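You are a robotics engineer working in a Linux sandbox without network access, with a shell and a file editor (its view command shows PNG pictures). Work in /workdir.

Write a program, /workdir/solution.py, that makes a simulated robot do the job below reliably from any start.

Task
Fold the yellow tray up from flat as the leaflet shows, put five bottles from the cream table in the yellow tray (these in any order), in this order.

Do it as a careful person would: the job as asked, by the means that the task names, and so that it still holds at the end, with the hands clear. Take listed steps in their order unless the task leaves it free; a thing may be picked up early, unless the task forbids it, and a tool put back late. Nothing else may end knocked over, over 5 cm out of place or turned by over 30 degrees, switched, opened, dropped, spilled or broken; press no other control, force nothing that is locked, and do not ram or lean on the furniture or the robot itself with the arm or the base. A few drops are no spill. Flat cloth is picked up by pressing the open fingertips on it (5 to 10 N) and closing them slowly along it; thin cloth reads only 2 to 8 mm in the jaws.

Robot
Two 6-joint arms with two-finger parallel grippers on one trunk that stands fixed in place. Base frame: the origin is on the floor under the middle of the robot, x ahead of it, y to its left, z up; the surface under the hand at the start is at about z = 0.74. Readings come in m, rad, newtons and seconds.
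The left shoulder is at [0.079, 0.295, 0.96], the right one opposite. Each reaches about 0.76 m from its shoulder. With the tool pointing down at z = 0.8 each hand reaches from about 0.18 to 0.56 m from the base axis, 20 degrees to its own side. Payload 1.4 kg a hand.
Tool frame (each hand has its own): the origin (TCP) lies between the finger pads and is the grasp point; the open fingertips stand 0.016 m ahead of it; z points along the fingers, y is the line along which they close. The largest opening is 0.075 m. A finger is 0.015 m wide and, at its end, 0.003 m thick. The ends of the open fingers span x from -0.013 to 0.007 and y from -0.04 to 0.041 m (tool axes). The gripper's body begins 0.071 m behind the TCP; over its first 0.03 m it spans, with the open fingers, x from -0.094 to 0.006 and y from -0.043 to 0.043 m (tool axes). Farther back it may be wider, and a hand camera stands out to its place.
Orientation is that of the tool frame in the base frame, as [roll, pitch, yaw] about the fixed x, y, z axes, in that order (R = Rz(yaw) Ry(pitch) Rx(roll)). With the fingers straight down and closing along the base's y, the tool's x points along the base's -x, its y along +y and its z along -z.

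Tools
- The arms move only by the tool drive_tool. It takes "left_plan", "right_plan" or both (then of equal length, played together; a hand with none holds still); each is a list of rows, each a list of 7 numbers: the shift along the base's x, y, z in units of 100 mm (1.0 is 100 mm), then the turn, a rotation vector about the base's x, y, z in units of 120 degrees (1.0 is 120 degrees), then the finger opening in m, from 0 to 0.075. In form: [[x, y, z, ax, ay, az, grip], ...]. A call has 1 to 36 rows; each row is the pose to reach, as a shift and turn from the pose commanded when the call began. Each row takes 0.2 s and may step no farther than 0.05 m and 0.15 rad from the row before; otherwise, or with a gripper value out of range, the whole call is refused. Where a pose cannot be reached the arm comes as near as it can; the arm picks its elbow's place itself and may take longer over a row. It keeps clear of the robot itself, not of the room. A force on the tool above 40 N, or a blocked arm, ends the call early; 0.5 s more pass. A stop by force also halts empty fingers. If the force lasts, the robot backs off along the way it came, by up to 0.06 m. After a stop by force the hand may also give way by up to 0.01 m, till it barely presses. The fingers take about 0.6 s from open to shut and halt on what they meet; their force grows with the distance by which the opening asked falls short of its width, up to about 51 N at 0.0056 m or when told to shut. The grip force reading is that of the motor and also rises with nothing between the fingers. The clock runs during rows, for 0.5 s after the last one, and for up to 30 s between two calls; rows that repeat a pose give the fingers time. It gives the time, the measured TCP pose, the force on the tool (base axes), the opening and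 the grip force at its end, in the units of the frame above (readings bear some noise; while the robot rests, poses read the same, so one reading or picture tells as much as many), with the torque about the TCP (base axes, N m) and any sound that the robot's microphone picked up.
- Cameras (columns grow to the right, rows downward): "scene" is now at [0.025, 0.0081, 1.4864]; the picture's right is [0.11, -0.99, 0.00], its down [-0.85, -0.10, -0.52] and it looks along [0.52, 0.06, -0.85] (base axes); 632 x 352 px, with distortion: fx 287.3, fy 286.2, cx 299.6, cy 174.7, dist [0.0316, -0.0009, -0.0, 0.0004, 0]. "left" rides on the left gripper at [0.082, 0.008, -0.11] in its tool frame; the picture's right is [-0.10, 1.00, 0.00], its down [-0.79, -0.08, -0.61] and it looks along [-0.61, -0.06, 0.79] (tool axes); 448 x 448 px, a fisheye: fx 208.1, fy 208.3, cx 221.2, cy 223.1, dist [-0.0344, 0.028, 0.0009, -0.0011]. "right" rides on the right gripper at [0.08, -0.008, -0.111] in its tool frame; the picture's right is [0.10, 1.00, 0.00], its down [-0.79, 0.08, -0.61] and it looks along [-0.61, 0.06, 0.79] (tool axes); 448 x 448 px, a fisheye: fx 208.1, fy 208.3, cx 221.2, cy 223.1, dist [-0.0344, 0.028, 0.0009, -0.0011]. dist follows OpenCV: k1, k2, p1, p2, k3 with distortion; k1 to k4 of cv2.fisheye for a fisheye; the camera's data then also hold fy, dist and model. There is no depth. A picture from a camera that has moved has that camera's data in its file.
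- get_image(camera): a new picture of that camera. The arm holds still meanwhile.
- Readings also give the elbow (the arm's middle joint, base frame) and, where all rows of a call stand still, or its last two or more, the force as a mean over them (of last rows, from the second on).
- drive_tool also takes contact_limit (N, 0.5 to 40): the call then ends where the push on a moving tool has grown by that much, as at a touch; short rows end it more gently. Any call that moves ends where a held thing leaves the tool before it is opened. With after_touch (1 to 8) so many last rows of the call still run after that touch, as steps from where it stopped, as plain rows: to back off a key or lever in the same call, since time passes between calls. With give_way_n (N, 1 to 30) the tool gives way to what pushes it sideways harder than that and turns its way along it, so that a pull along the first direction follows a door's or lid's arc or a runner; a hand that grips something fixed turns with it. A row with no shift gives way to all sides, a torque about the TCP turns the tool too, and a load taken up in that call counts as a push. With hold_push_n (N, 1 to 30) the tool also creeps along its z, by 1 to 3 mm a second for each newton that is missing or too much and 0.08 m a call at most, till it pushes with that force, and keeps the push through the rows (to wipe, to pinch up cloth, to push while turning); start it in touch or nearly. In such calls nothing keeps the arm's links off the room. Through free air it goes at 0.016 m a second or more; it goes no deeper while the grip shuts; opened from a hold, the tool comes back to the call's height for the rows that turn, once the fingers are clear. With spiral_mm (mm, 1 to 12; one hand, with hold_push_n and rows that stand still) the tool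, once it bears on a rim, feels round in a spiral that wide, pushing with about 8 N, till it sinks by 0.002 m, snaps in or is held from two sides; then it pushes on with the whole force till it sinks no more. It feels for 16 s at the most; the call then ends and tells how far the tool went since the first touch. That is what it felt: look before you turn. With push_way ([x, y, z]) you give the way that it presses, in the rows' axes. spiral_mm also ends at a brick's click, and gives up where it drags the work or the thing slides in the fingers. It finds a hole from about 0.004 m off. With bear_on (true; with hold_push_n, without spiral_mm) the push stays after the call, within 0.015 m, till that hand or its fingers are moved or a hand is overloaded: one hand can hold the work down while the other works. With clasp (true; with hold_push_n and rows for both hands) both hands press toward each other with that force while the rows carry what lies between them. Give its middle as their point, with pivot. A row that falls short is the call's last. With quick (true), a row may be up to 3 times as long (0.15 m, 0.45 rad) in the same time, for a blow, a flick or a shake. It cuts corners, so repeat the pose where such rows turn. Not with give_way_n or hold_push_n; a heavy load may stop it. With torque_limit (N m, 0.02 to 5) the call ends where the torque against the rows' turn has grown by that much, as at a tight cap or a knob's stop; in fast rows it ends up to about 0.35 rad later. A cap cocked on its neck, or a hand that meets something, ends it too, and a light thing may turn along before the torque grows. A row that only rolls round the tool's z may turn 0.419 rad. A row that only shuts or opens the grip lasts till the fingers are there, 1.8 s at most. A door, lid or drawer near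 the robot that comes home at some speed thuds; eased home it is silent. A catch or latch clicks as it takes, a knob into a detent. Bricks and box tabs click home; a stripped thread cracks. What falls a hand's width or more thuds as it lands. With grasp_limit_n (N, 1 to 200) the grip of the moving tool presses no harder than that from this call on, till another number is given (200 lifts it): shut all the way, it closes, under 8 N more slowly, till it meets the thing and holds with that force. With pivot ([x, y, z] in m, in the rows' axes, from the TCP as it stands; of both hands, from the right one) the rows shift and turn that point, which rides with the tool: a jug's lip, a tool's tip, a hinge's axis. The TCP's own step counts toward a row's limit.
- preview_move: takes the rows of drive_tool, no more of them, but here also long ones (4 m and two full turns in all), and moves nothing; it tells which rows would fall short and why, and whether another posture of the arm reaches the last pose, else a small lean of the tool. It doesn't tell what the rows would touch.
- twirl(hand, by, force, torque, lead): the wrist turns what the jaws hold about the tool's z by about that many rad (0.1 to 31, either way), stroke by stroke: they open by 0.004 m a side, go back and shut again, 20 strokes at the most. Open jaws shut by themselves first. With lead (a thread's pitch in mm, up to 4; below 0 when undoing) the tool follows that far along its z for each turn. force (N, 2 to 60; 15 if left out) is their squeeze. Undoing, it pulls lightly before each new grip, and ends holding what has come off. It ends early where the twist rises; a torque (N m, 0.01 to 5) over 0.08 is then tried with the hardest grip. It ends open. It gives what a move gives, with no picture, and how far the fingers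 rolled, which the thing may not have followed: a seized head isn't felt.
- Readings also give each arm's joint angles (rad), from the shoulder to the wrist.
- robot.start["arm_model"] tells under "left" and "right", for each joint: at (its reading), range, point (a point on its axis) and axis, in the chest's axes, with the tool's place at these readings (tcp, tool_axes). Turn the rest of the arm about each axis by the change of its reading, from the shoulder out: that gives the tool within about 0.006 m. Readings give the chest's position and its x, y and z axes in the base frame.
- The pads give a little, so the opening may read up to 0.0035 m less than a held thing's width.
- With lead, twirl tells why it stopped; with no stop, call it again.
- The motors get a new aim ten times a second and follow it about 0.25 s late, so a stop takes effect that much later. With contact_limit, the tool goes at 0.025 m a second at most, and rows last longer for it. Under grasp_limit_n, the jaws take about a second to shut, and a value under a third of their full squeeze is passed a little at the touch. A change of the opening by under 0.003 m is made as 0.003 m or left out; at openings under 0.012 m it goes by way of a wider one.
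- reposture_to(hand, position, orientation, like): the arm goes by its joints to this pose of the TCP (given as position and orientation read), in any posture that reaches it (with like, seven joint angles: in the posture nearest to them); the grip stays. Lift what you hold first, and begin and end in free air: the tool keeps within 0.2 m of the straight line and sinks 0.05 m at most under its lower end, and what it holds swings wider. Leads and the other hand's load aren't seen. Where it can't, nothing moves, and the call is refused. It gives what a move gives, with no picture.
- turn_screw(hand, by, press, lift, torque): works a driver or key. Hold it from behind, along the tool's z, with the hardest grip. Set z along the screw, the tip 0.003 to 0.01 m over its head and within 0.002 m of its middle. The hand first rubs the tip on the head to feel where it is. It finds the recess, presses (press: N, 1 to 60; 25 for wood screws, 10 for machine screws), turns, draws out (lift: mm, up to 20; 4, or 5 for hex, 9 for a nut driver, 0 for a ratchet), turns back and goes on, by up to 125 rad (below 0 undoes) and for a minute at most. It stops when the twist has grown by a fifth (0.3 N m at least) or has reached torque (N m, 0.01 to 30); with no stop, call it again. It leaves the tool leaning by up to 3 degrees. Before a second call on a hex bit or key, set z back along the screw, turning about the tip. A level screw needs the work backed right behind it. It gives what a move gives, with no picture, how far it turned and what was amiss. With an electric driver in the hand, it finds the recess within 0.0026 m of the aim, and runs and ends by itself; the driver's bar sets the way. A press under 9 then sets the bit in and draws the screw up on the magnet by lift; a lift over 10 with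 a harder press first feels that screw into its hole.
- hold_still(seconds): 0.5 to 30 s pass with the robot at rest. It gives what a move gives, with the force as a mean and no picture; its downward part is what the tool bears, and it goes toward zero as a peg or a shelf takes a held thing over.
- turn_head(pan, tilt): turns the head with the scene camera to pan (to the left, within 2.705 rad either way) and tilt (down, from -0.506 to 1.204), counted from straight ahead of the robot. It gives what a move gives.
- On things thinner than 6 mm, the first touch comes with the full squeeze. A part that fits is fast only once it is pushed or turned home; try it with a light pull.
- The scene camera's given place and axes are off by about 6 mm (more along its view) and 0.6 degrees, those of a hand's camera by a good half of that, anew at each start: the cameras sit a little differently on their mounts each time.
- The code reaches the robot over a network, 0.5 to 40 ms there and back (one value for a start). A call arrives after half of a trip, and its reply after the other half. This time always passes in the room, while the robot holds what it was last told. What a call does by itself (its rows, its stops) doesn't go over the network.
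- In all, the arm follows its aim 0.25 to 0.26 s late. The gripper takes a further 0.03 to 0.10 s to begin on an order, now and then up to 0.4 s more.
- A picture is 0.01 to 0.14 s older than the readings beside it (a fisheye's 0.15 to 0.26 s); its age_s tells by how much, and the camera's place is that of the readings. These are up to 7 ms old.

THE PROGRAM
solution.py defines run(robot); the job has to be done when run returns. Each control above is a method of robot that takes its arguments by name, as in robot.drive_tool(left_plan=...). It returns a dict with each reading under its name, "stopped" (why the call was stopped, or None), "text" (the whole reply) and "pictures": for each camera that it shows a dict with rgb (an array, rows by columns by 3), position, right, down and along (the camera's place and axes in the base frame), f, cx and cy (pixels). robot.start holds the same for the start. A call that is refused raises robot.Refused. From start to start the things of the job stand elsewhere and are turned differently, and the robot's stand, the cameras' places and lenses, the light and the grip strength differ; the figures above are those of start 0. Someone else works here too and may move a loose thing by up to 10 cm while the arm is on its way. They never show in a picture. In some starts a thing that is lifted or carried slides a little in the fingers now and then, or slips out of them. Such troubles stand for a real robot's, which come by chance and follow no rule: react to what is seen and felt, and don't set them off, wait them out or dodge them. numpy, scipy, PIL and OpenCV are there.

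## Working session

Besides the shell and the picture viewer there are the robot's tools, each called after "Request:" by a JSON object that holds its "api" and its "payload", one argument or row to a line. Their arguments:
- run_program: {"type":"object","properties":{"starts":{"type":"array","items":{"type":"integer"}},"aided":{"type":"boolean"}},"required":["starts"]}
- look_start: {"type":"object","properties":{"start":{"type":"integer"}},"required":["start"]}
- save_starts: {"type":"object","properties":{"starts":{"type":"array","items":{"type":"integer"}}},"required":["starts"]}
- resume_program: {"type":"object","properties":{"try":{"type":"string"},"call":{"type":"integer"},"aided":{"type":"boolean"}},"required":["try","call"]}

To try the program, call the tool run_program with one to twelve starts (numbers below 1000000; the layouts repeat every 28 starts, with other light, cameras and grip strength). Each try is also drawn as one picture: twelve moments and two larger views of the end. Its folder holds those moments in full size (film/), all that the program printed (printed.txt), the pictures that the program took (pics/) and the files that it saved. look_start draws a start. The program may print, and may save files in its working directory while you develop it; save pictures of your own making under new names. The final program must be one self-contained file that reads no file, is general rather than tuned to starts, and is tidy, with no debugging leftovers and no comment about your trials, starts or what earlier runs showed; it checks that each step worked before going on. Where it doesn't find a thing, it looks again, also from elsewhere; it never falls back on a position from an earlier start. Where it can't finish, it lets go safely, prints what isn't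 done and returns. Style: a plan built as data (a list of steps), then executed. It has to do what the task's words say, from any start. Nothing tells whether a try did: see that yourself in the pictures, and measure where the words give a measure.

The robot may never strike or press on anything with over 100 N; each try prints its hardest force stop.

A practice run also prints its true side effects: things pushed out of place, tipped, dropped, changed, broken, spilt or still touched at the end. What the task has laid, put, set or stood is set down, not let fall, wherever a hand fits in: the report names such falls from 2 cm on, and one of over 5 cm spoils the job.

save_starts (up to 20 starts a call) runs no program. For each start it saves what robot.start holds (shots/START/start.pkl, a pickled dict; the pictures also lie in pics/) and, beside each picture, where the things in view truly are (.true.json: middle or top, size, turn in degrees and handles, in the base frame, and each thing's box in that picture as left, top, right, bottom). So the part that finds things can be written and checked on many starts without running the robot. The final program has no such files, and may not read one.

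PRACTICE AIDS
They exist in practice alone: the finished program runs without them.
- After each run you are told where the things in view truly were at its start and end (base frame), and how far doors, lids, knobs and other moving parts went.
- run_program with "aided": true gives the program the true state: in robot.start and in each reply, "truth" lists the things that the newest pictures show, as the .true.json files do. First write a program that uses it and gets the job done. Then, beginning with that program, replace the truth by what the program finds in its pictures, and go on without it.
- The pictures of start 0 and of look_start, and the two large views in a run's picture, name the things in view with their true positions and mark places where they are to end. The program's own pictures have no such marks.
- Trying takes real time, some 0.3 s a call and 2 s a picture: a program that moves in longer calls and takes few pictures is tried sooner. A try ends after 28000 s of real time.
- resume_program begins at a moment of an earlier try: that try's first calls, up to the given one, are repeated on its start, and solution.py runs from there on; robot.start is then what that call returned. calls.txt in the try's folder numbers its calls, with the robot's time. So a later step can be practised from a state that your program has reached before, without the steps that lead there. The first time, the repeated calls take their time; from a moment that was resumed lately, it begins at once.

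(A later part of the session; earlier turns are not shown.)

```bash
cd /workdir && cat src/g_room.py src/h_moves.py
```

```text
# ---------------------------------------------------------------- the bottles

BOTTLES, RADIUS, HEIGHT = 5, .019, .076
# Marks on and round a bottle: height, sideways offset, radius, and the three hues there as against the table's.
STRIPES = ((.006, -.36, .06, -.3), (.016, -.18, -.08, -.17), (.025, -.09, -.4, -.33), (.035, .72, .06, -.28),
           (.042, .5, .54, -.15), (.052, .09, .66, 0))
MARKS = A([(h, w, RADIUS, *hues) for h, *hues in STRIPES for w in (-.014, 0, .014)]
          + [(HEIGHT, w, 0, -.06, -.14, .1) for w in (-.008, 0, .008)]
          + [(h, w, 0, 0, 0, 0) for h in (.005, .028, .048) for w in (-.024, .024)]
          + [(-.007, w, RADIUS, 0, 0, 0) for w in (-.008, .008)])


class Bottle:
    def __init__(self, foot, axis=UP):
        self.foot, self.axis = A(foot, float), A(axis, float)

    @property
    def middle(self):
        return self.foot + self.axis * HEIGHT / 2

    @property
    def standing(self):
        return self.axis[2] > .5

    def seen_from(self, tray):
        return Bottle(tray.local(self.foot), self.axis @ tray.T)

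    def distance(self, points):
        offset = points - self.foot
        along = offset @ self.axis
        out = np.sqrt(abs(dot(offset, offset) - along ** 2))
        return np.hypot(np.maximum(out - RADIUS, 0), np.maximum(np.maximum(along - HEIGHT, -along), 0))


def likeness(cameras, tray, feet, axes):
    """How well the pictures correlate with a bottle at each of these places; near and clear views count most."""
    total, weights = 0, .02
    for camera in cameras:
        side = unit(np.cross(axes, camera.p - feet))
        height, offset, radius = MARKS.T[:3, :, None]
        points = (feet[:, None] + axes[:, None] * height + side[:, None] * offset
                  + np.cross(side, axes)[:, None] * np.sqrt(np.maximum(radius ** 2 - offset ** 2, 0)))
        pixels, line = camera.project(points), feet + axes * .025 - camera.p
        distance = np.linalg.norm(line, axis=1)
        covered = cast(tray.frames(), camera.p, unit(line)) < distance - RADIUS
        shown = (1 - sample(camera.hidden, pixels, 1, 0))[..., None] + 1e-9
        seen, model = (shown * (hues - (shown * hues).sum(1, keepdims=True) / shown.sum(1, keepdims=True))
                       for hues in (np.stack([sample(hue, pixels) for hue in camera.hues], -1), MARKS[:, 3:]))
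        weight = shown.mean((1, 2)) ** 4 * ~covered * np.minimum(.3 / distance, 2) ** 3
        total = total + weight * (seen * model).sum((1, 2)) / np.sqrt(((seen ** 2).sum((1, 2)) + .1) * ((model ** 2).sum((1, 2)) + .1))
        weights = weights + weight
    return total / weights


def refine(bottle, cameras, tray, spans=(.012, .003)):
    """Move a bottle to where it fits the pictures best, and tell how well."""
    for span in spans:
        shifts = A(list(itertools.product(*[np.linspace(-span, span, 9)] * 2, [0] if bottle.standing else span * A([-900, -450, 0, 450, 900]))))
        axes = Rotation.from_rotvec(np.radians(shifts[:, 2:]) * UP).apply(bottle.axis)
        middles = bottle.middle + shifts * [1, 1, 0]
        scores = likeness(cameras, tray, middles - axes * HEIGHT / 2, axes)
        weight = np.maximum(scores - scores.max() + .04, 0)
        bottle.axis = unit(weight @ axes)
        bottle.foot = weight @ middles / weight.sum() - bottle.axis * HEIGHT / 2
    return scores.max()


# ---------------------------------------------------------------- the room

FINGERS = 2 * len(FINGER)
BACK = np.r_[np.tile(.016 - FINGER[:, 2], 2), np.full(len(RADII) - FINGERS, .1)]    # how far behind the fingertips
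BULK = RADII + np.interp(BACK, [0, .03, .1], [0, .002, .008])


class Room:
    """The table's edges, the leaflet and the bottles, as the cameras show them."""

    def __init__(self, tray):
        """Until it is surveyed, the room is taken to be as tight as the blank allows."""
        x, y, self.z = tray.centre
        self.near, self.left, self.right, self.bottles = x - .1, max(y + .34, .39), y - .34, []
        self.leaflet = np.eye(2), A([x + .14, y - .3, 0]), A([x + .4, y + .3, self.z + .28])

    def gaps(self, spheres, radii=BULK):
        """From each sphere to the robot's stand, its arms' pedestals, the wall, the counter and the leaflet."""
        axes, low, high = self.leaflet
        turned = np.concatenate([spheres[..., :2] @ axes, spheres[..., 2:]], -1)
        mirrored = np.where([0, 1, 0], abs(spheres), spheres)
        return np.min([box_distance(spheres, [-1, -1, 0], [.158, 1, .865]), self.left - spheres[..., 1],
                       box_distance(mirrored, [.079, .295, 0], [.079, .295, .96]) - .06,
                       box_distance(spheres, [self.near + .02, -2, 0], [2, self.right - .03, self.z + .13]),
                       box_distance(turned, low, high)], 0) - radii

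    def bottle_gaps(self, spheres, radii, firm, loose=None):
        """From each set of spheres to the nearest bottle. Loose ones can be set aside, so they count as a near miss at worst."""
        loose = [bottle for bottle in self.bottles if bottle not in firm] if loose is None else loose
        return np.min([np.ones(spheres.shape[:-2]), *(np.maximum((bottle.distance(spheres) - radii).min(-1), least)
                                                     for bottles, least in ((firm, -1), (loose, .005)) for bottle in bottles)], 0)

    def find_edges(self, cameras, tray):
        grid = Map(tray.centre[:2] - [.35, .6], tray.centre[:2] + [.2, .6], self.z, .004)
        lights, (x, y, _) = [], tray.centre
        for camera in cameras:
            pixels = camera.project(grid.points)
            useless = (sample(camera.arms, pixels, 1, 0) > 0) | (grown(sample(camera.card, pixels) > .5, 2) > 0)
            lights.append(np.where(useless, np.nan, np.log(sample(camera.light, pixels) + 10)))
        self.near = self.edge(lights[0][::-1, abs(grid.y - y) < .3], grid.x[::-1], x - .08)
        band = (grid.x > self.near + .01) & (grid.x < self.near + .25)
        self.left = self.edge(lights[1][band].T, grid.y, y + .25)
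        self.right = self.edge(lights[0][band].T[::-1], grid.y[::-1], y - .25)

    @staticmethod
    def edge(light, places, begin):
        """The first place from begin on where most of a band of the table turns dark."""
        drop = np.ma.masked_invalid(light[:-4] - light[4:])
        drop = np.ma.median(drop, axis=1).filled(0) * (drop.count(axis=1) >= 5)
        for i in range(np.argmin(abs(places - begin)), len(drop) - 4):
            if drop[i] > .12:
                return places[i + 2 + np.argmax(drop[i:i + 4])]
        raise Trouble('an edge of the table was not found')

    def find_leaflet(self, camera, tray):
        """The leaflet's foot is the strongest straight line a little short of its yellow drawings."""
        grid = Map([tray.centre[0] + .1, self.right], [tray.centre[0] + .55, self.left + .1], self.z, .004)
        drawn = (sample(camera.card, camera.project(grid.points)) > .3) & (grown(grid.draw(tray.outlines()), 4) == 0)
        for bottle in self.bottles:
            drawn &= bottle.distance(camera.p + (grid.points - camera.p) * (1 - .05 / (camera.p[2] - self.z))) > .02
        points = grid.points[cv2.morphologyEx(drawn.astype(np.uint8), cv2.MORPH_OPEN, np.ones((3, 3), np.uint8)) > 0]
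        if len(points) < 200:
            raise Trouble('the leaflet was not found')
        lines = []
        for yaw in range(-36, 37, 2):
            axes = about(UP, yaw)
            local = points @ axes
            front = np.percentile(local[:, 0], 1)
            strip = Map([front - .1, -.13], [front - .004, .13], self.z, .003)
            places = (strip.points + Y * local[local[:, 0] < front + .1, 1].mean()) @ axes.T
            pixels = camera.project(places)
            light = np.log(sample(camera.light, pixels) + 10)
            profile = np.stack([light, 3 * sample(camera.yellow, pixels) / np.exp(light)])
            usable = (grown(sample(camera.card, pixels) > .2, 2) + sample(camera.hidden, pixels, 1, 0) == 0) & (tray.distances(places).min(-1) > .012)
            step = abs(np.median((profile[:, 2:] - profile[:, :-2]) * (usable[2:] & usable[:-2]), axis=2)).sum(0)
            lines.append((step.max(), strip.x[1 + np.argmax(step)], axes))
        _, front, axes = max(lines, key=lambda line: line[0])
        eye, local = camera.p @ axes, points @ axes
        upright = eye + (local - eye) * ((front + .03 - eye[0]) / (local[:, 0] - eye[0]))[:, None]
        low, high = np.percentile(upright[:, 1], [1, 99])
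        self.leaflet = axes[:2, :2], A([front - .008, low - .025, 0]), A([front + .15, high + .04, self.z + .28])

    def find_bottles(self, cameras, tray):
        """Look for bottles, standing or lying, wherever something red shows."""
        grid = Map([self.near, self.right], [self.near + .6, self.left], self.z, .005)
        reds = [sample(camera.hues[0], camera.project(grid.points + .032 * UP), np.nan) for camera in cameras]
        places = grid.points[grown(np.any([red > np.nanmedian(red) + .35 for red in reds], 0), 4) > 0]
        self.bottles = []
        if not len(places):
            return
        poses = [(places, UP)] + [(places[::3] + UP * RADIUS - axis * HEIGHT / 2, axis)
                                  for axis in (swing(X, heading, Y) for heading in range(0, 360, 20))]
        feet, axes = np.concatenate([p for p, _ in poses]), np.concatenate([np.broadcast_to(a, p.shape) for p, a in poses])
        possible = np.all([tray.distances(feet + axes * h).min(-1) > .01 for h in (.02, .04, .06)], 0)
        scores = likeness(cameras, tray, feet, axes) * possible - .15 * (axes[:, 2] < .5)
        while scores.max() > (.45 if len(self.bottles) < BOTTLES else .65):
            bottle = Bottle(feet[np.argmax(scores)], axes[np.argmax(scores)])
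            refine(bottle, cameras, tray, (.005,))
            self.bottles.append(bottle)
            scores[np.min([bottle.distance(feet + axes * h) for h in (.015, .03, .06)], 0) < .014] = 0


# ---------------------------------------------------------------- the hands' moves, in the tray frame
# Each script takes the creases' present angles and some settings, and gives its waypoints by phase.

def posed(tilt, lean, roll=0):
    """Tool axes: fingers down, tilted away from the robot, then leaning to the left."""
    return about(X, lean) @ aimed(0, tilt, roll)


def fingertip(R, toward, grip, corner=False):
    """The end of the pad of the finger that lies toward a direction, or that end's lower corner."""
    x = (.0073 if R[2, 0] < 0 else -.006) if corner else 0
    return A([x, math.copysign(grip / 2, R[:, 1] @ toward), TIP[2]])


def hinged(way, s, angle, **changes):
    """A waypoint given on a flat long wall, carried along as that wall is folded."""
    Q, hinge = about(-s * Y, angle), A([s * HALF_WIDTH, 0, CARD / 2])
    return way.but(p=hinge + Q @ (way.p - hinge), R=Q @ way.R, shape={**way.shape, ('wall', s): angle}, **changes)


def let_off(way, grip, back=.06, **changes):
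    """Stop pressing, open, and draw back along the fingers."""
    way = way.but(force=NO_FORCE, rows=2)
    return [way, way.but(grip=grip, rows=3), way.but(-way.R[:, 2] * back, grip=grip, **changes)]


def springback(angle):
    """Where a crease comes to rest after it was bent to an angle."""
    return .59 * (angle - 10)


def pin(shape, v, u, tilt, lean):
    """Hold the blank down with the closed fingertips."""
    R = posed(tilt, lean)
    spot = Way([v, u, CARD], R, 0, tool=fingertip(R, -UP, .0028, corner=True))
    return dict(near=[spot.but(UP * .05)], press=[spot.but(UP * .012), spot.but(rows=3), spot.but(force=-15 * UP, rows=3)])


def flick(shape, s, e, tilt, push=3):
    """Press a fingertip against the end of a flat ear and take it up by friction, so that it stays off the table."""
    out, R, ear = e * Y, posed(tilt, -8 * e), ('ear', s, e)
    root = A([s * .087, e * EAR_ROOT, 0])
    edge = Way(root + out * EAR, R, OPEN, -out * push, fingertip(R, out, OPEN, corner=True))
    arc = [edge.but(p=root + swing(out, angle) * EAR, force=-swing(out, angle) * push, shape={ear: angle})
           for angle in (.4, .8, 1.2, 1.6, 2.2, 3, 5, 9, 15, 22, 30, 38, 46)]
    beside, top = edge.but(out * .006, force=NO_FORCE), arc[-1].but(force=NO_FORCE, shape={ear: 20})
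    return dict(near=[beside.but(UP * .05)], land=[beside],
                lift=[edge.but(force=edge.force - UP, rows=4), edge.but(rows=3), *arc,
                      top.but((UP + out) * .005, rows=2), top.but(UP * .01 + out * .035)])


def stroke(shape, s, e, tilt, top):
    """Scoop up a raised ear, pinch it, and swing its wall up by it."""
    ear, out, steep, grip = ('ear', s, e), e * Y, 68, .05
    wall, first, root = shape['wall', s], min(shape[ear], steep), A([s * .092, e * EAR_ROOT, CARD / 2])
    height = hinged(Way(root + swing(out, first) * EAR, DOWN, 0), s, wall).p[2]
    begin = A([first, np.clip(height - .01, .004, .012), min(tilt, 10 + .33 * tilt)])

    def scoop(f):
        angle, depth, tilted = begin * (1 - f) + A([steep, .03, tilt]) * f
        R = posed(tilted - s * wall, e * (steep - 90))
        return Way(root + swing(out, angle) * EAR - swing(out, steep) * depth + swing(out, steep - 90) * CARD / 2,
                   R, grip, tool=fingertip(R, out, grip), shape={ear: angle})

    under, held = scoop(0), Way(root + swing(out, steep) * (EAR - .03), scoop(1).R, 0, shape={ear: steep})
    rest = hinged(held, s, max(springback(top), wall))
    return dict(near=[hinged(under.but(out * .014 + UP * .02), s, wall)],
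                scoop=[hinged(way, s, wall) for way in [under.but(out * .008), *map(scoop, np.linspace(0, 1, 5))]],
                pinch=[hinged(held, s, wall, rows=5), hinged(held, s, wall, rows=3)],
                swing=[hinged(held, s, angle, force=-3 * UP) for angle in np.linspace(wall, top, 6)[1:]],
                leave=[hinged(held, s, (top + springback(top)) / 2), rest,
                       *let_off(rest, .04, shape={**rest.shape, ear: springback(steep)})])


def clamp(shape, s, u, lean, roll, height=0., down=8):
    """Set one fingertip at the foot of a creased wall and close the other on it, which stands it upright."""
    R = posed(0, lean, roll)

    def inner(v, z, grip, force=0, **changes):
        return Way([s * v, u, CARD + z], R, grip, -UP * force, fingertip(R, -s * X, grip, corner=True), **changes)

    upright = {('wall', s): 90}
    return dict(near=[inner(.048, .075, OPEN)],
                straddle=[inner(.048, height + .008, OPEN), inner(.064, height + .003, .068, rows=2), inner(.064, height, .068, down, rows=3)],
                pinch=[inner(.066, height, 0, down, rows=14, shape=upright), inner(.066, height, 0, down, rows=3, shape=upright)])


def overfold(shape, s, e, lean, top, depth=.014):
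    """Clamp a wall and its raised ear together and bend them far inward, so that the wall then stands by itself."""
    phases = clamp(shape, s, e * .112, lean, 90 * e, .01, 3)
    flat = {('ear', s, e): 0}
    held = Way([s * (HALF_WIDTH + depth), e * .112, CARD / 2], about(s * Y, 90) @ posed(0, lean, 90 * e), 0, -4 * UP, shape=flat)
    return dict(phases, swing=[hinged(held, s, angle) for angle in np.linspace(90, top, 6)],
                leave=[*(hinged(held, s, angle) for angle in np.linspace(top, 86, 4)[1:]), *let_off(hinged(held, s, 86), .03)])


def fold_ear(shape, s, e, lean, roll):
    """Sweep an ear round with the back of one finger, then pinch it against its wall."""
    R, inward, ear, z, radius = posed(0, -e * lean, roll), -s * X, ('ear', s, e), .03, .044
    root = A([s * (HALF_WIDTH + .035 / math.tan(math.radians(shape['wall', s]))), e * EAR_ROOT, z])
    outline = A([(x, np.sign(R[:, 1] @ inward) * y, -back) for back in (0, .017)
                 for x in (.0073, -.006 - .93 * back) for y in (0, .0014 + .25 * back)]) @ R.T

    def behind(angle, gap=0, after=None):
        grip, ahead = np.interp(angle, [0, 60], [.03, OPEN]), swing(e * Y, angle + 90, inward)
        return Way(root + swing(e * Y, angle, inward) * radius - ahead * ((outline @ ahead).max() + CARD / 2 + gap),
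                   R, grip, tool=fingertip(R, inward, grip), shape={ear: angle if after is None else after})

    first = min(shape[ear], 100)
    start = behind(first, .012)
    pinch = Way([s * (HALF_WIDTH - .0025), e * (EAR_ROOT - radius + .004), z], R, .012, rows=5, shape={ear: 170})
    return dict(near=[start.but(UP * .055)],
                sweep=[start, *map(behind, np.linspace(first, 140, 12))], pinch=[pinch, pinch.but(rows=3)],
                leave=[behind(120).but(rows=4), behind(98).but(UP * .01), behind(98, after=91).but(UP * .06)])


def raise_flap(shape, e, tilt):
    """Slip a finger under an end flap while the other hand lifts the tray, and bend the flap up."""
    out, R, steep, outer = e * Y, posed(tilt, -30 * e), 60, ('outer', e)
    root = A([-.03, e * HALF_LENGTH, CARD / 2])

    def under(angle, depth, inward=0., lift=0.):
        return Way(root + swing(out, angle) * FLAP + swing(out, angle - 90) * CARD / 2 - swing(out, max(steep, angle)) * depth,
                   R, OPEN, swing(out, angle + 90) * lift - out * inward, fingertip(R, out, OPEN, corner=True), 2, {outer: angle})

    low = under(11.5, .014)
    return dict(near=[low.but(out * .025 + UP * .05, shape={})], wait=[low.but(out * .025, shape={})],
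                slip=[low.but(rows=3), under(11.5, .014, 2.5).but(rows=4), under(15, .014, 2.5, 1), under(22, .014, 2.5, 1)],
                bend=[under(25, .015, 2, 2), under(35, .018, 1, 2), under(45, .02, .5, 2),
                      *(under(angle, .022, 0, 2) for angle in (55, 65, 75, 85, 90))],
                leave=[under(75, .022, 0, 1.3), under(60, .022, 0, .6), under(45, .022),
                       under(42, .01).but(out * .015), under(50, -.02).but(out * .02, shape={outer: 42})])


def on_flap(e, angle):
    """Where a fingertip lies on a flap that is wrapped this far over the ears, and the end's shape by then."""
    top = min(.8 * angle, 98)
    return A([0, e * EAR_ROOT, .051]) + swing(UP, angle, -e * Y) * .035 + swing(e * Y, angle) * .0052, (90, top, angle - top)


def roll_end(shape, e, tilt):
    """Push a raised flap upright with the back of one finger and wrap it over the ears, the other finger outside."""
    out, (first, top, inner) = e * Y, (shape[name, e] for name in ('outer', 'top', 'inner'))

    def finger(p, lean, grip, bends):
        R = posed(tilt, -e * lean)
        return Way(p, R, grip, tool=fingertip(R, -out, grip), rows=2, shape=end_shape(e, *bends))

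    def upright(angle):
        lean, heading = np.interp(angle, [45, 90], [30, 15]), angle + top + inner
        edge = A([0, e * HALF_LENGTH, CARD / 2]) + swing(out, angle) * OUTER + swing(out, angle + top) * TOP + swing(out, heading) * INNER
        return finger(edge + swing(out, heading - 90) * CARD - swing(out, max(104 - lean, heading)) * .016,
                      lean, np.interp(angle, [45, 90], [.01, .055]), (angle, top, inner))

    def over(angle):
        p, bends = on_flap(e, angle)
        grip = min(.06, .1145 + np.interp(angle, [120, 135, 152], [.018, .012, 0]) - p @ out)
        return finger(p, np.interp(angle, [0, 90], [15, 0]), grip, bends)

    start = upright(first)
    return dict(near=[start.but(out * .02 + UP * .03)], behind=[start.but(out * .012)],
                push=[*map(upright, np.linspace(first, 90, 5)), *map(over, np.linspace(top + inner + 10, 152, 14))])


def roll_again(shape, e, tilt):
    """Stand a sprung end's outer wall up with one fingertip and press its inner wall down with the other."""
    out, (first, top, inner) = e * Y, (shape[name, e] for name in ('outer', 'top', 'inner'))

    def tips(outside, inside, bends):
        gap = outside - inside
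        R = posed(tilt, e * math.degrees(math.atan2(gap[2], gap @ out)))
        return Way(outside, R, length(gap), tool=fingertip(R, out, length(gap)), rows=2, shape=end_shape(e, *bends))

    def upright(angle):
        p = A([0, e * (HALF_LENGTH + CARD / 2), 0]) + swing(out, angle) * OUTER - swing(out, max(angle, 65)) * .014
        p[2] = max(p[2], .006)
        return tips(p, p + swing(-out, 25) * .07, (angle, top, inner))

    def over(angle):
        p, bends = on_flap(e, angle)
        return tips(A([0, e * .1145, min(.034, p[2])]), p, bends)

    behind = upright(first).but(out * .012)
    return dict(near=[behind.but(swing(out, 65) * .06)], behind=[behind],
                push=[*map(upright, np.linspace(first, 90, 6)), *map(over, np.linspace(85, 152, 9))])


def latch(shape, e, tilt, width=.009):
    """Squeeze a rolled end together low down, then ease the grip and drag its inner wall down, tabs into slots."""
    low = Way([0, e * .1095, .013], posed(tilt, 0), 0, rows=3, shape=end_shape(e, 90, 78, 101))
    wide, eased, dragging = low.but(-e * Y * .011, grip=.034), width + .0045, low.but(force=e * Y * 7 - UP * 13)
    return dict(near=[wide.but(UP * .064, grip=.06)], straddle=[wide, wide.but(rows=1)], squeeze=[low.but(rows=1), low.but(rows=5)],
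                drag=[dragging, dragging.but(grip=eased, rows=1), dragging.but(grip=eased), low.but(grip=eased)],
                leave=let_off(low.but(grip=eased), .03))


def press_ridge(shape, e, tilt, roll):
    """Press a latched end's ridge level with the closed fingertips set across it."""
    ridge = Way([0, e * .107, .052], posed(tilt, 0, roll), 0, rows=3)
    pressing = ridge.but(force=-22 * UP)
    return dict(near=[ridge.but(UP * .03)], above=[ridge.but(UP * .005)],
                press=[ridge, pressing.but(rows=5), pressing, ridge], leave=[ridge.but(UP * .04)])


def carry(shape, bottle, goal, azimuth, tilt, heading, grip):
    """Take a bottle between the jaws, lift it, and stand it at the goal (its foot's place, and the lift needed to get there)."""
    tool, height, foot, rise, shut = A([-.004, 0, 0]), .046 if bottle.standing else .04, A(goal[:3]), goal[3], .03
    grasp = Way(bottle.foot + bottle.axis * height + UP * (0 if bottle.standing else .003), aimed(azimuth, tilt), grip, tool=tool)
    righted = np.eye(3) if bottle.standing else about(np.cross(bottle.axis, UP), 90)
    down = Way(foot + UP * height, about(UP, heading - azimuth) @ righted @ grasp.R, shut, tool=tool)
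    up, over = grasp.but(p=[*grasp.p[:2], height + rise], grip=shut), down.but(UP * rise)
    between = [up.but(p=up.p + (over.p - up.p) * f, R=turn(rotvec(over.R @ up.R.T) * f) @ up.R) for f in (.25, .5, .75)]

    def release(way):
        return [way.but(rows=2), way.but(grip=.052, rows=3), way.but(UP * .035, grip=.052), way.but(UP * .08, grip=.052)]

    return dict(near=[grasp.but(p=[*grasp.p[:2], .115])], down=[grasp.but(UP * .03), grasp],
                shut=[grasp.but(grip=shut, rows=7)], carry=[up, *between, over],
                lower=[down.but(UP * .012), down.but(rows=3), down.but(force=-2 * UP, rows=2)],
                leave=release(down), back=[up, grasp.but(UP * .012, grip=shut), *release(grasp.but(grip=shut))])


# ---------------------------------------------------------------- choosing among ways to do a move

ENOUGH = .008           # more room than this is no gain


def worth(margin):
    """Room that is lacking counts for more than room to spare."""
    return margin + 3 * np.minimum(margin + .001, 0)


def about_at(ideal, values, price):
    """Values for a setting, each with a cost in metres of room that it would be worth giving up to avoid it."""
    return {value: abs(value - ideal) * price for value in values}


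class Choice:
    """A script for one hand with all combinations of its settings; those given as dicts list values and their costs."""

    def __init__(self, side, script, shape, avoid=(), **settings):
        self.side, self.script = side, script
        tables = [values.items() if isinstance(values, dict) else [(values, 0)] for values in settings.values()]
        combinations = list(itertools.product(*tables))
        self.settings = [dict(zip(settings, (value for value, _ in row))) for row in combinations]
        self.costs = A([sum(cost for _, cost in row) for row in combinations])
        ways = [sum(script(shape, **setting).values(), []) for setting in self.settings]
        self.p, self.R, self.grip = (A([[getattr(way, name) for way in row] for row in ways]) for name in ('tcp', 'R', 'grip'))
        hand, groups = hand_spheres(self.p, self.R, self.grip), {}
        gaps = (hand[..., 2] - BULK[:HAND])[..., BACK[:HAND] > .02].min(-1)
        for i, k in np.ndindex(gaps.shape):
            groups.setdefault(tuple(ways[i][k].shape.items()), []).append((i, k))
        first = 0 if avoid else FINGERS
        counted = (np.arange(first, HAND) >= FINGERS)[:, None] | A([name in avoid for name in NAMES])
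        for bends, members in groups.items():
            members = tuple(zip(*members))
            distances = Tray(np.zeros(3), 0, {**shape, **dict(bends)}).distances(hand[members][:, first:])
            gaps[members] = np.minimum(gaps[members], (distances - BULK[first:HAND, None])[:, counted].min(-1))
        self.own = gaps.min(1)


class Work:
    """A chosen way to do a move: its margin to everything fixed, its cost, and the spheres that the arm sweeps."""

    def __init__(self, choice, index, margin, spheres):
        self.side, self.script, self.setting, self.cost = choice.side, choice.script, choice.settings[index], choice.costs[index]
        self.margin, self.merit, self.spheres = margin, worth(margin) - self.cost, spheres

    def phases(self, tray, **changes):
        return self.script(tray.angles, **{**self.setting, **changes})


HAND_AT = {1: 'left', -1: 'right'}
UPRIGHT = {('wall', -1): 89, ('wall', 1): 82}


def ways_to_pin(shape, s, e):
    return Choice(HAND_AT[-e], pin, shape, [name for name in HINGES if name[0] in ('wall', 'ear')],
                  v=about_at(s * .04, s * A([0, .02, .04]), .02), u=about_at(-e * .05, -e * A([0, .05, .095, .14]), .005),
                  tilt=about_at(10, (0, 10, 25, 40), 4e-5), lean=about_at(e * 10, e * A([0, 10, 25]), 2e-5))


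def ways_to_flick(shape, s, e):
    return Choice(HAND_AT[e], flick, shape, s=s, e=e, tilt=about_at(8, (-12, -5, 0, 8, 15, 22, 30), 1e-4))


def ways_to_stroke(shape, s, e):
    wall = shape['wall', s]
    tops = {top: 1e-4 * (90 - top) + 8e-4 * max(min(35 + 1.7 * wall, 80) - top, 0) for top in range(25, 91, 5) if top > wall + 22}
    return Choice(HAND_AT[e], stroke, shape, s=s, e=e, top=tops,
                  tilt=about_at(10, range(-30, 16, 5) if s > 0 else range(-15, 56, 5), 1e-5))


def ways_to_clamp(shape, e):
    """The hand at end e holds the near wall."""
    return Choice(HAND_AT[e], clamp, shape, [('ear', -1, e)], s=-1, u=about_at(e * .068, e * A([.068, .052]), .05),
                  lean={-e * 10: .004, -e * 20: 0, -e * 30: .001, -e * 40: .002}, roll={-90 * e: 0, 90 * e: .002})


def ways_to_overfold(shape, e):
    """The near ear gives way if the hand brushes it."""
    return Choice(HAND_AT[e], overfold, {**shape, ('ear', -1, e): 0}, s=1, e=e,
                  lean=about_at(0, range(-30, 21, 10), 1e-4), top=about_at(146, (140, 143, 146), 7e-4))


def ways_to_fold_ear(shape, s, e):
    return Choice(HAND_AT[e], fold_ear, shape, s=s, e=e, lean=about_at(15, (5, 15, 25), 1e-4), roll={90 * s * e: 0, -90 * s * e: .001})


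def ways_at_flap(script, shape, e):
    return Choice(HAND_AT[e], script, shape, e=e, tilt=about_at(10, (0, 10, 20, 30), 1e-4))


def ways_to_press(shape, e):
    return Choice(HAND_AT[e], press_ridge, shape, e=e, tilt=about_at(0, (0, 10, 20, 30), 5e-5),
                  roll={90: 0, -90: 0, 60: .002, -60: .002, 30: .006, -30: .006})


def ways_to_carry(side, tray, shoulder, bottle, goals, headings):
    """A lying bottle is taken aslant, so that the hand is aslant the other way when the bottle stands."""
    own = bottle.seen_from(tray)
    bearing, axis = (math.degrees(math.atan2(v[1], v[0])) for v in (own.foot - tray.local(shoulder), own.axis))
    azimuths = about_at(bearing, bearing + np.arange(-90, 91, 18), 1e-5) if own.standing else {axis: 0, axis - math.copysign(180, axis): 0}
    tilts = about_at(10, (0, 15, 30, 42, 50, 57), 4e-5) if own.standing else dict.fromkeys((-42, -35, 38, 46), 0)
    return Choice(side, carry, tray.angles, HINGES, bottle=own, goal=goals, azimuth=azimuths, tilt=tilts,
                  heading=about_at(0, headings, 1e-5), grip={.068: 0, .054: .004})


def work_ahead(shape, stage):
    """The moves of a stage ('wall', or an end), each with the shape that the tray will have by then."""
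    if stage == 'wall':
        shape = {**shape, ('wall', -1): 89}
        return [ways_to_overfold({**shape, ('wall', 1): 42}, 1), ways_to_flick(shape, 1, 1),
                *(ways_to_stroke({**shape, ('wall', 1): wall, ('ear', 1, 1): ear}, 1, 1) for wall, ear in ((0, 16), (24, 36)))]
    shape = {**shape, **UPRIGHT}
    eared = {**shape, ('ear', 1, stage): 90, ('ear', -1, stage): 90}
    choices = [ways_to_fold_ear(shape, s, stage) for s in (1, -1) if shape['ear', s, stage] <= TURNED_IN]
    if shape['outer', stage] + shape['top', stage] <= LIFTED:
        choices.append(ways_at_flap(raise_flap, eared, stage))
    else:
        choices.append(ways_to_press({**eared, **end_shape(stage, 90, 90, 90)}, stage))
    return choices + [ways_at_flap(roll_end, {**eared, **end_shape(stage, 42, 0, 0)}, stage)]
```

```bash
cd /workdir && cat src/e_tray.py src/i_job.py
```

```text
# ---------------------------------------------------------------- the tray's pattern
# Tray frame: origin under the floor's middle, x across (away from the robot), y along (to the left).
# s = -1 or 1 names the near or far long wall, e = -1 or 1 the right or left end.

CARD = .003
HALF_WIDTH, HALF_LENGTH = .069, .113        # the floor, to its creases
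WALL, EAR_ROOT, EAR, OUTER, TOP, INNER = .0483, .110, .066, .0485, .0065, .047
FLAP = OUTER + TOP + INNER
CREASED, STANDING = 37, 70                  # a wall's angle from which it can be clamped, and can take its ears
TURNED_IN, LIFTED = 78, 25                  # the angles from which an ear and an end flap are ready for rolling
CURLED = 20                                 # the angle of an end's ridge from which it has been rolled before


def pattern():
    """Each panel's parent, hinge point, hinge axis and outline in the flat blank."""
    w, n, z = HALF_WIDTH, HALF_LENGTH, CARD / 2
    ridge, lip = n + OUTER, n + OUTER + TOP
    panels = {'floor': (None, None, None, A([(w, -n), (w, n), (-w, n), (-w, -n)]))}
    for s in (1, -1):
        outline = A([(w, -.1115), (w + WALL, -.1115), (w + WALL, .1115), (w, .1115)])
        panels['wall', s] = 'floor', A([s * w, 0, z]), -s * Y, outline * [s, 1]
        for e in (1, -1):
            outline = A([(.1155, .110), (.113, .150), (.0997, .176), (.0765, .176), (.0727, .172), (.0727, .110)])
            panels['ear', s, e] = ('wall', s), A([0, e * EAR_ROOT, z]), e * X, outline * [s, e]
    for e in (1, -1):
        for name, parent, y0, y1, x0, x1 in (('outer', 'floor', n, ridge, .0705, .0705),
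                                             ('top', ('outer', e), ridge, lip, .067, .067),
                                             ('inner', ('top', e), lip, lip + INNER, .0667, .0638)):
            panels[name, e] = parent, A([0, e * y0, z]), e * X, A([(x0, y0), (x1, y1), (-x1, y1), (-x0, y0)]) * [1, e]
    return panels


def hangs_on(name, hinge):
    return name == hinge or (name != 'floor' and hangs_on(PANELS[name][0], hinge))


PANELS = pattern()
NAMES = list(PANELS)
HINGES = NAMES[1:]
MOVES = {hinge: A([hangs_on(name, hinge) for name in NAMES]) for hinge in HINGES}
BOUNDS = np.hstack([[[*outline.min(0), 0], [*outline.max(0), CARD]] for *_, outline in PANELS.values()]).astype(np.float32)


def rim():
    """Points along the cut edges, creases and slots: place, outward direction, panel, whether cut."""
    cut = {'wall': (1,), 'ear': (0, 1, 2, 4), 'outer': (0, 2), 'top': (), 'inner': (0, 1, 2)}
    bent = {'wall': (3,), 'ear': (5,), 'outer': (1, 3), 'top': (1, 3), 'inner': (3,)}
    rows = []
    for index, name in enumerate(HINGES, 1):
        outline = PANELS[name][3]
        for edge in cut[name[0]] + bent[name[0]]:
            a, b = outline[edge], outline[(edge + 1) % len(outline)]
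            out = unit([b[1] - a[1], a[0] - b[0]])
            out *= np.sign(out @ (a - outline.mean(0)))
            count = max(2, round(np.linalg.norm(b - a) / .007))
            for f in (np.arange(count) + .7) / (count + .4):
                p = a + (b - a) * f
                on_tab = name[0] == 'inner' and edge == 1 and .021 < abs(p[0]) < .052
                if not on_tab:
                    rows.append(([*p, 0], [*out, 0], index, edge in cut[name[0]]))
    for s, e, x in itertools.product((1, -1), (1, -1), (.027, .036, .046)):
        rows.append(([s * x, e * .1045, 0], e * Y, 0, True))
    return [A(column) for column in zip(*rows)]


RIM = rim()


def end_shape(e, outer, top, inner):
    return {('outer', e): outer, ('top', e): top, ('inner', e): inner}


@functools.lru_cache(256)
def fold(angles):
    """Axes and origins of all panels in the tray frame."""
    out = {'floor': (np.eye(3), np.zeros(3))}
    for name, angle in zip(HINGES, angles):
        parent, point, axis, _ = PANELS[name]
        (R, t), bend = out[parent], about(axis, angle)
        out[name] = R @ bend, t + R @ (point - bend @ point)
    return [A(column) for column in zip(*out.values())]


class Tray:
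    """Where the tray is and how far each crease is folded (degrees)."""

    def __init__(self, centre, yaw, angles=None):
        self.centre, self.yaw = A(centre, float), yaw
        self.angles = {**dict.fromkeys(HINGES, 0.), **(angles or {})}

    @property
    def T(self):
        return about(UP, self.yaw)

    def folded(self, angles):
        return Tray(self.centre, self.yaw, {**self.angles, **angles})

    def rolled(self, e):
        return self.angles['outer', e] > 80 and self.angles['top', e] + self.angles['inner', e] > 150

    def at(self, p):
        return self.centre + A(p, float) @ self.T.T

    def local(self, p):
        return (p - self.centre) @ self.T

    def place(self, ways):
        """Waypoints given in the tray frame, in the base frame."""
        T = self.T
        return [way.but(p=self.centre + T @ way.p, R=T @ way.R, force=T @ way.force) for way in ways]

    def frames(self):
        """Axes and origins of all panels in the base frame."""
        R, t = fold(tuple(self.angles[name] for name in HINGES))
        return self.T @ R, self.at(t)

    def outlines(self):
        """Each panel's corners in the base frame."""
        return [np.c_[outline, np.full(len(outline), CARD / 2)] @ R.T + t
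                for (*_, outline), R, t in zip(PANELS.values(), *self.frames())]

    def rim(self):
        R, t = (part[RIM[2][::2]] for part in self.frames())
        return (R @ RIM[0][::2, :, None])[..., 0] + t

    def distances(self, points):
        """From each point to each panel."""
        R, t = self.frames()
        local = (points.reshape(-1, 3) @ np.hstack(R) - (t[:, None] @ R).ravel()).astype(np.float32)
        local -= np.clip(local, *BOUNDS)
        return np.sqrt(local ** 2 @ np.eye(len(R), dtype=np.float32).repeat(3, 0)).reshape(*points.shape[:-1], -1)


def cast(frames, eye, rays):
    """Distance along each ray to the first panel that it meets."""
    nearest = np.full(len(rays), np.inf)
    for (*_, outline), R, t in zip(PANELS.values(), *frames):
        o, d = (eye - t) @ R, rays @ R
        reach = (CARD * (o[2] > CARD / 2) - o[2]) / np.where(abs(d[:, 2]) < 1e-9, 1e-9, d[:, 2])
        rel = (o[:2] + d[:, :2] * reach[:, None])[:, None] - outline
        edge = np.roll(outline, -1, 0) - outline
        turns = edge[:, 0] * rel[..., 1] - edge[:, 1] * rel[..., 0]
        hit = (reach > 0) & ((turns >= 0).all(1) | (turns <= 0).all(1))
        nearest[hit] = np.minimum(nearest, reach)[hit]
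    return nearest


# ---------------------------------------------------------------- looking and getting about

TABLE = .74
HOME = {side: Way([.29, y, 1.01], aimed(0, 25), OPEN) for side, y in zip(SIDES, (.26, -.26))}
ALOFT = {side: Way([.30, y, 1.16], aimed(0, 40), OPEN) for side, y in zip(SIDES, (.29, -.29))}


class Hands:
    """What is known of the tray and the room, and moves made with that knowledge."""

    def __init__(self, robot):
        self.rig = Rig(robot)
        self.arms = self.rig.arms
        self.rng = np.random.default_rng(1)
        self.tray, self.room, self.surveyed = Tray([.45, .1, TABLE], 0), None, False
        self.unsure = set()         # creases that were bent since they were last seen
        self.locked = set()         # creases that a latched end holds
        self.loaded = []            # the bottles in the tray, in its frame

    def bottles(self):
        return self.room.bottles + [Bottle(self.tray.at(bottle.foot)) for bottle in self.loaded]

    def free(self, side, spheres):
        """The least gap between an arm, in each of some postures, and everything else."""
        gaps = [self.room.gaps(spheres), spheres[..., 2] - TABLE - BULK - (0 if self.surveyed else HEIGHT),
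                self.tray.distances(spheres).min(-1) - BULK]
        gaps += [bottle.distance(spheres) - BULK for bottle in self.bottles()]
        return np.minimum(np.min(gaps, (0, -1)), apart(spheres, self.arms[OTHER[side]].spheres()) - .02)

    def travel(self, side, way):
        """Take a hand through free air to a waypoint in the base frame, round whatever is in the way."""
        arm = self.arms[side]
        chain = arm.chain
        end, room = chain.ik(way.tcp - arm.error, way.R)
        if room < -.05:
            raise Trouble(f'the {side} hand cannot reach that far')

        def raised(q, shift):
            p, R = chain.fk(q)[:2]
            return np.clip(chain.ik(p + shift, R)[0], chain.range[:, 0] + .06, chain.range[:, 1] - .06)

        def route(vias):
            knots = A([arm.goal, *vias, end])
            along = np.r_[0, np.cumsum(np.linalg.norm(np.diff(knots, axis=0) * [1.3, 1.3, 1.3, 1, 1, .7], axis=1) + 1e-6)]
            count = math.ceil(along[-1] / .1) + 2
            share = np.arange(1, count + 1) / count
            eased = (share - .1 * np.sin(2 * np.pi * share)) * along[-1]
            path = np.stack([np.interp(eased, along, joint) for joint in knots.T], 1)
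            grips = arm.grip + (way.grip - arm.grip) * np.clip(2 * share - .5, 0, 1)
            gaps = self.free(side, chain.spheres(np.r_[[arm.goal], path], np.r_[arm.grip, grips]))
            wanted = np.minimum(.02, np.minimum(gaps[0] + .03 * eased, gaps[-1] + .03 * (along[-1] - eased)))
            return (gaps[1:] - wanted).min() - .001 * along[-1], path, grips

        middle, home = (arm.goal + end) / 2, chain.ik(HOME[side].tcp, HOME[side].R)[0]
        plans = [[]] + [[raised(arm.goal, UP * a), raised(middle, UP * b), raised(end, UP * c)] for a, b, c in (
            (0, .05, 0), (.04, .08, .04), (.08, .12, .08), (.13, .16, .13))] + [[raised(arm.goal, UP * .06), home, raised(end, UP * .06)]]
        plans += [[raised(q, self.rng.normal(0, .04, 3) + UP * .07) for q in (arm.goal, middle, end)] for _ in range(40)]
        routes = []
        for vias in plans:
            routes.append(route(vias))
            if routes[-1][0] > -.005:
                break
        _, path, grips = max(routes, key=lambda r: r[0])
        if max(r[0] for r in routes) < -.02:
            raise Trouble(f'no free way for the {side} hand')
        self.rig.drive(side, path, grips, np.zeros((len(path), 6)), np.zeros((len(path), 3)))

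    def rest(self, side, ahead=()):
        """Take an idle hand home, or aloft if the other arm is in the way, now or in some postures ahead."""
        arm, others = self.arms[side], A([self.arms[OTHER[side]].spheres(), *ahead])
        way = max(HOME[side], ALOFT[side], key=lambda way: min(apart(arm.spheres_at(way), others).min(), .05))
        if np.linalg.norm(arm.aim().p - way.p) > .025 or arm.grip < OPEN:
            self.travel(side, way)

    def go_home(self):
        for side in SIDES * 2:
            self.rest(side)

    def go(self, side, ways, step=.012, **options):
        """Follow waypoints given in the tray frame."""
        bends = {hinge: angle for way in ways for hinge, angle in way.shape.items() if hinge not in self.locked}
        self.unsure.update(bends)
        self.rig.move(side, [way.but(-self.arms[side].error) for way in self.tray.place(ways)], step, **options)
        self.tray.angles.update(bends)

    def push(self, side, ways, limit):
        """Follow waypoints one by one against a load, each time adding the force that was felt at the last."""
        load = NO_FORCE
        for way in ways:
            self.go(side, [way.but(force=load)], .006)
            load = self.arms[side].felt(way.tool) @ self.tray.T
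            if np.linalg.norm(load) > limit:
                raise Trouble(f'the {side} hand met too much resistance')

    def where(self, side, tool=TIP):
        return self.tray.local(self.arms[side].point(tool) + self.arms[side].error)

    def picture(self, name):
        """A picture for seeing the tray in, with the bottles masked."""
        camera = self.rig.picture(name)
        for bottle in self.bottles():
            camera.hide(bottle.foot + np.outer([.015, .035, .058], bottle.axis), np.full(3, .023))
        return camera

    def fit(self, cameras, hinges=()):
        """Fit the tray and some of its creases to the pictures, and tell whether they agree."""
        tray, hinges = self.tray.folded({}), [hinge for hinge in HINGES if hinge in hinges]
        if hinges:
            track(tray, cameras, hinges)
            tray = tray.folded(self.tray.angles)
        for hinge in reversed(hinges):
            if hinge[0] == 'outer':
                guess(tray, cameras, hinge)
        for hinge in hinges:
            if hinge[0] in ('wall', 'ear'):
                guess(tray, cameras, hinge)
        loose = [hinge for hinge in hinges if hinge[0] == 'wall' or (hinge[0] in ('ear', 'outer') and tray.angles[hinge] <= TURNED_IN)]
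        expected, agreed = track(tray, cameras, loose).sum(0)
        if agreed < max(20, expected / 2):
            return False
        self.tray = tray
        self.unsure -= set(hinges)
        return True

    def look(self, side, hinges=(), tool=TIP):
        """Learn from a hand's camera where the hand truly is beside the tray, and with the scene camera how some creases stand."""
        arm, camera = self.arms[side], self.picture(side)
        if not self.fit([camera, self.picture('scene')] if hinges else [camera], hinges):
            raise Trouble(f'the {side} camera does not show the tray as expected')
        place, axes = arm.mounted()
        arm.error = camera.p + camera.R @ axes.T @ (tool - place) - arm.point(tool)

    def land(self, side, way):
        """Bring a fingertip down onto the table by sight."""
        arm, height = self.arms[side], 1
        self.go(side, [way.but(UP * .008)], .02)
        for _ in range(6):
            self.look(side, tool=way.tool)
            miss, last, height = way.p - self.where(side, way.tool), height, arm.point(way.tool)[2]
            if miss[2] > -.0003 or (miss[2] > -.002 and last - height < .0007):
                return
            astray = np.hypot(*miss[:2]) > .003 and miss[2] < -.004
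            miss[2] = miss[2] + .004 if astray else max(miss[2] - .001, -.005)
            self.rig.move(side, [arm.aim(way.tool).but(self.tray.T @ miss, rows=2)], .004)

    def viewpoints(self, side, count):
        """Unlike postures from which a hand's camera sees much of the blank."""
        arm, rng, n = self.arms[side], self.rng, 1500
        tips = self.tray.centre + rng.uniform([-.25, -.25, .095], [.04, .25, .13], (n, 3))
        bearing = np.degrees(np.arctan2(*(tips - arm.chain.points[0]).T[1::-1]))
        R = A([aimed(b + rng.uniform(-50, 50), rng.uniform(0, 35), rng.uniform(-90, 90)) for b in bearing])
        q, room = arm.chain.ik(tips - R @ TIP, R)
        q, R, tips = (column[room > .15] for column in (q, R, tips))
        place, axes = arm.mounted()
        corners = np.concatenate(self.tray.outlines())
        rays = unit((corners - (tips + R @ (place - TIP))[:, None]) @ R @ axes)
        seen = ((rays[..., 2] > .62) & (rays[..., 1] < .05)).sum(1) * (self.free(side, arm.chain.spheres(q, OPEN)) > .012)
        q, chosen = q[seen >= min(.6 * seen.max(), np.sort(seen)[-30:][0]) + 1e-9], [arm.goal]
        for _ in range(count):
            chosen.append(q[np.argmax(np.linalg.norm((q[:, None] - chosen) * [2, 2, 2, 1, 1, .6], axis=2).min(1))])
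        p, R = arm.chain.fk(sorted(chosen[1:], key=lambda q: q[5]))[:2]
        return [Way(tcp + axes @ TIP, axes, OPEN) for tcp, axes in zip(p, R)]

    def calibrate(self):
        blank, views = self.tray, {}
        for side, arm in self.arms.items():
            self.rig.picture(side)
            for way in self.viewpoints(side, 6):
                with contextlib.suppress(Trouble):
                    self.travel(side, way)
                camera, seen = self.rig.picture(side), self.tray.folded({})
                (expected, agreed), = track(seen, [camera], radii=(30, 22, 16, 12, 8, 6, 4, 3, 3, 3))
                if agreed > max(40, .7 * expected):
                    views.setdefault(arm, []).append((camera, seen))
                    self.tray = calibrate(views, blank)
            if len(views.get(arm, ())) < 4:
                raise Trouble(f'the {side} camera did not make out the blank')
            self.travel(side, HOME[side])
        for arm in views:
            arm.doubt = A([.003] * 3 + [.012] * 3)

    def margins(self, choice, tray, others=(), shortlist=200, firm=(), loose=None):
        """For each setting, the least room to the arm's limits, the room, the other arm's spheres and the bottles."""
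        chain = self.arms[choice.side].chain
        q, room = chain.ik(tray.at(choice.p), tray.T @ choice.R)
        bound = np.minimum(room.min(1) / 10, choice.own)
        listed = np.argsort(choice.costs - np.minimum(bound, ENOUGH))[:shortlist]
        spheres = chain.spheres(q[listed], choice.grip[listed])
        gaps = [self.room.gaps(spheres).min(-1), self.room.bottle_gaps(spheres, BULK, firm, loose)]
        margins = np.full(len(bound), -1.)
        margins[listed] = np.minimum(bound[listed], np.min(gaps + [apart(spheres, other) - .005 for other in others], (0, 2)))
        return np.minimum(margins, ENOUGH)

    def best(self, choice, tray, margins):
        index, chain = np.argmax(worth(margins) - choice.costs), self.arms[choice.side].chain
        q = chain.ik(tray.at(choice.p[index]), tray.T @ choice.R[index])[0]
        return Work(choice, index, margins[index], chain.spheres(q, choice.grip[index]))

    def choose(self, choice, others=(), **options):
        return self.best(choice, self.tray, self.margins(choice, self.tray, others, **options))

    def leeway(self, tray, firm):
        """How far the tray keeps from the room and the bottles, and where its floor is pressed on from the table's edge."""
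        floor, rim = tray.at([(v, e * u, 0) for v, u in ((-HALF_WIDTH, .075), (-.04, HALF_LENGTH)) for e in (1, -1)]), tray.rim()
        return min(self.room.gaps(rim, .004).min(), floor[:, 0].min() - self.room.near - .005, self.room.bottle_gaps(rim, .01, firm) - .002)

    def placing(self, tray, hold, choices, firm=()):
        """Where a hand with this hold should slide the tray for the work ahead: stations on the way, hold and works."""
        room, start, merit, best = self.room, self.leeway(tray, firm), -1, ([tray], None, [])
        places = [Tray([x, y, TABLE], yaw, tray.angles) for x in np.arange(max(room.near + .08, .34), .58, .02)
                  for y in np.arange(room.right + .2, min(room.left - .2, .3), .035) for yaw in range(-42, 43, 12)]
        efforts = [.01 * np.linalg.norm(place.centre - tray.centre) + 2e-5 * abs(place.yaw - tray.yaw) + .001 for place in places]
        holding = self.margins(hold, tray, firm=firm)
        least = sum((choice.costs + np.maximum(ENOUGH - choice.own, 0)).min() for choice in choices)
        for cost, place in sorted([(0, tray), *zip(efforts, places)], key=lambda pair: pair[0]):
            if holding.max() - least - cost <= merit + .0015:
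                break
            margin, works = min(holding.max(), self.leeway(place, firm) + .002), []
            for choice in choices:
                if worth(margin) - cost <= merit:
                    break
                works.append(self.best(choice, place, self.margins(choice, place, shortlist=6, firm=firm)))
                margin, cost = min(margin, works[-1].margin), cost + works[-1].cost
            if worth(margin) - cost > merit:
                stations = [Tray(tray.centre + (place.centre - tray.centre) * f, tray.yaw + (place.yaw - tray.yaw) * f, tray.angles)
                            for f in np.linspace(0, 1, 6)]
                margins = np.min([holding, *(self.margins(hold, station, firm=firm) for station in stations[1::2])], 0)
                grip = self.best(hold, tray, np.minimum(margins, margin))
                if grip.merit - cost > merit and min(self.leeway(station, firm) for station in stations) >= min(start, 0) - .002:
                    merit, best = grip.merit - cost, (stations, grip, works)
        return best
```

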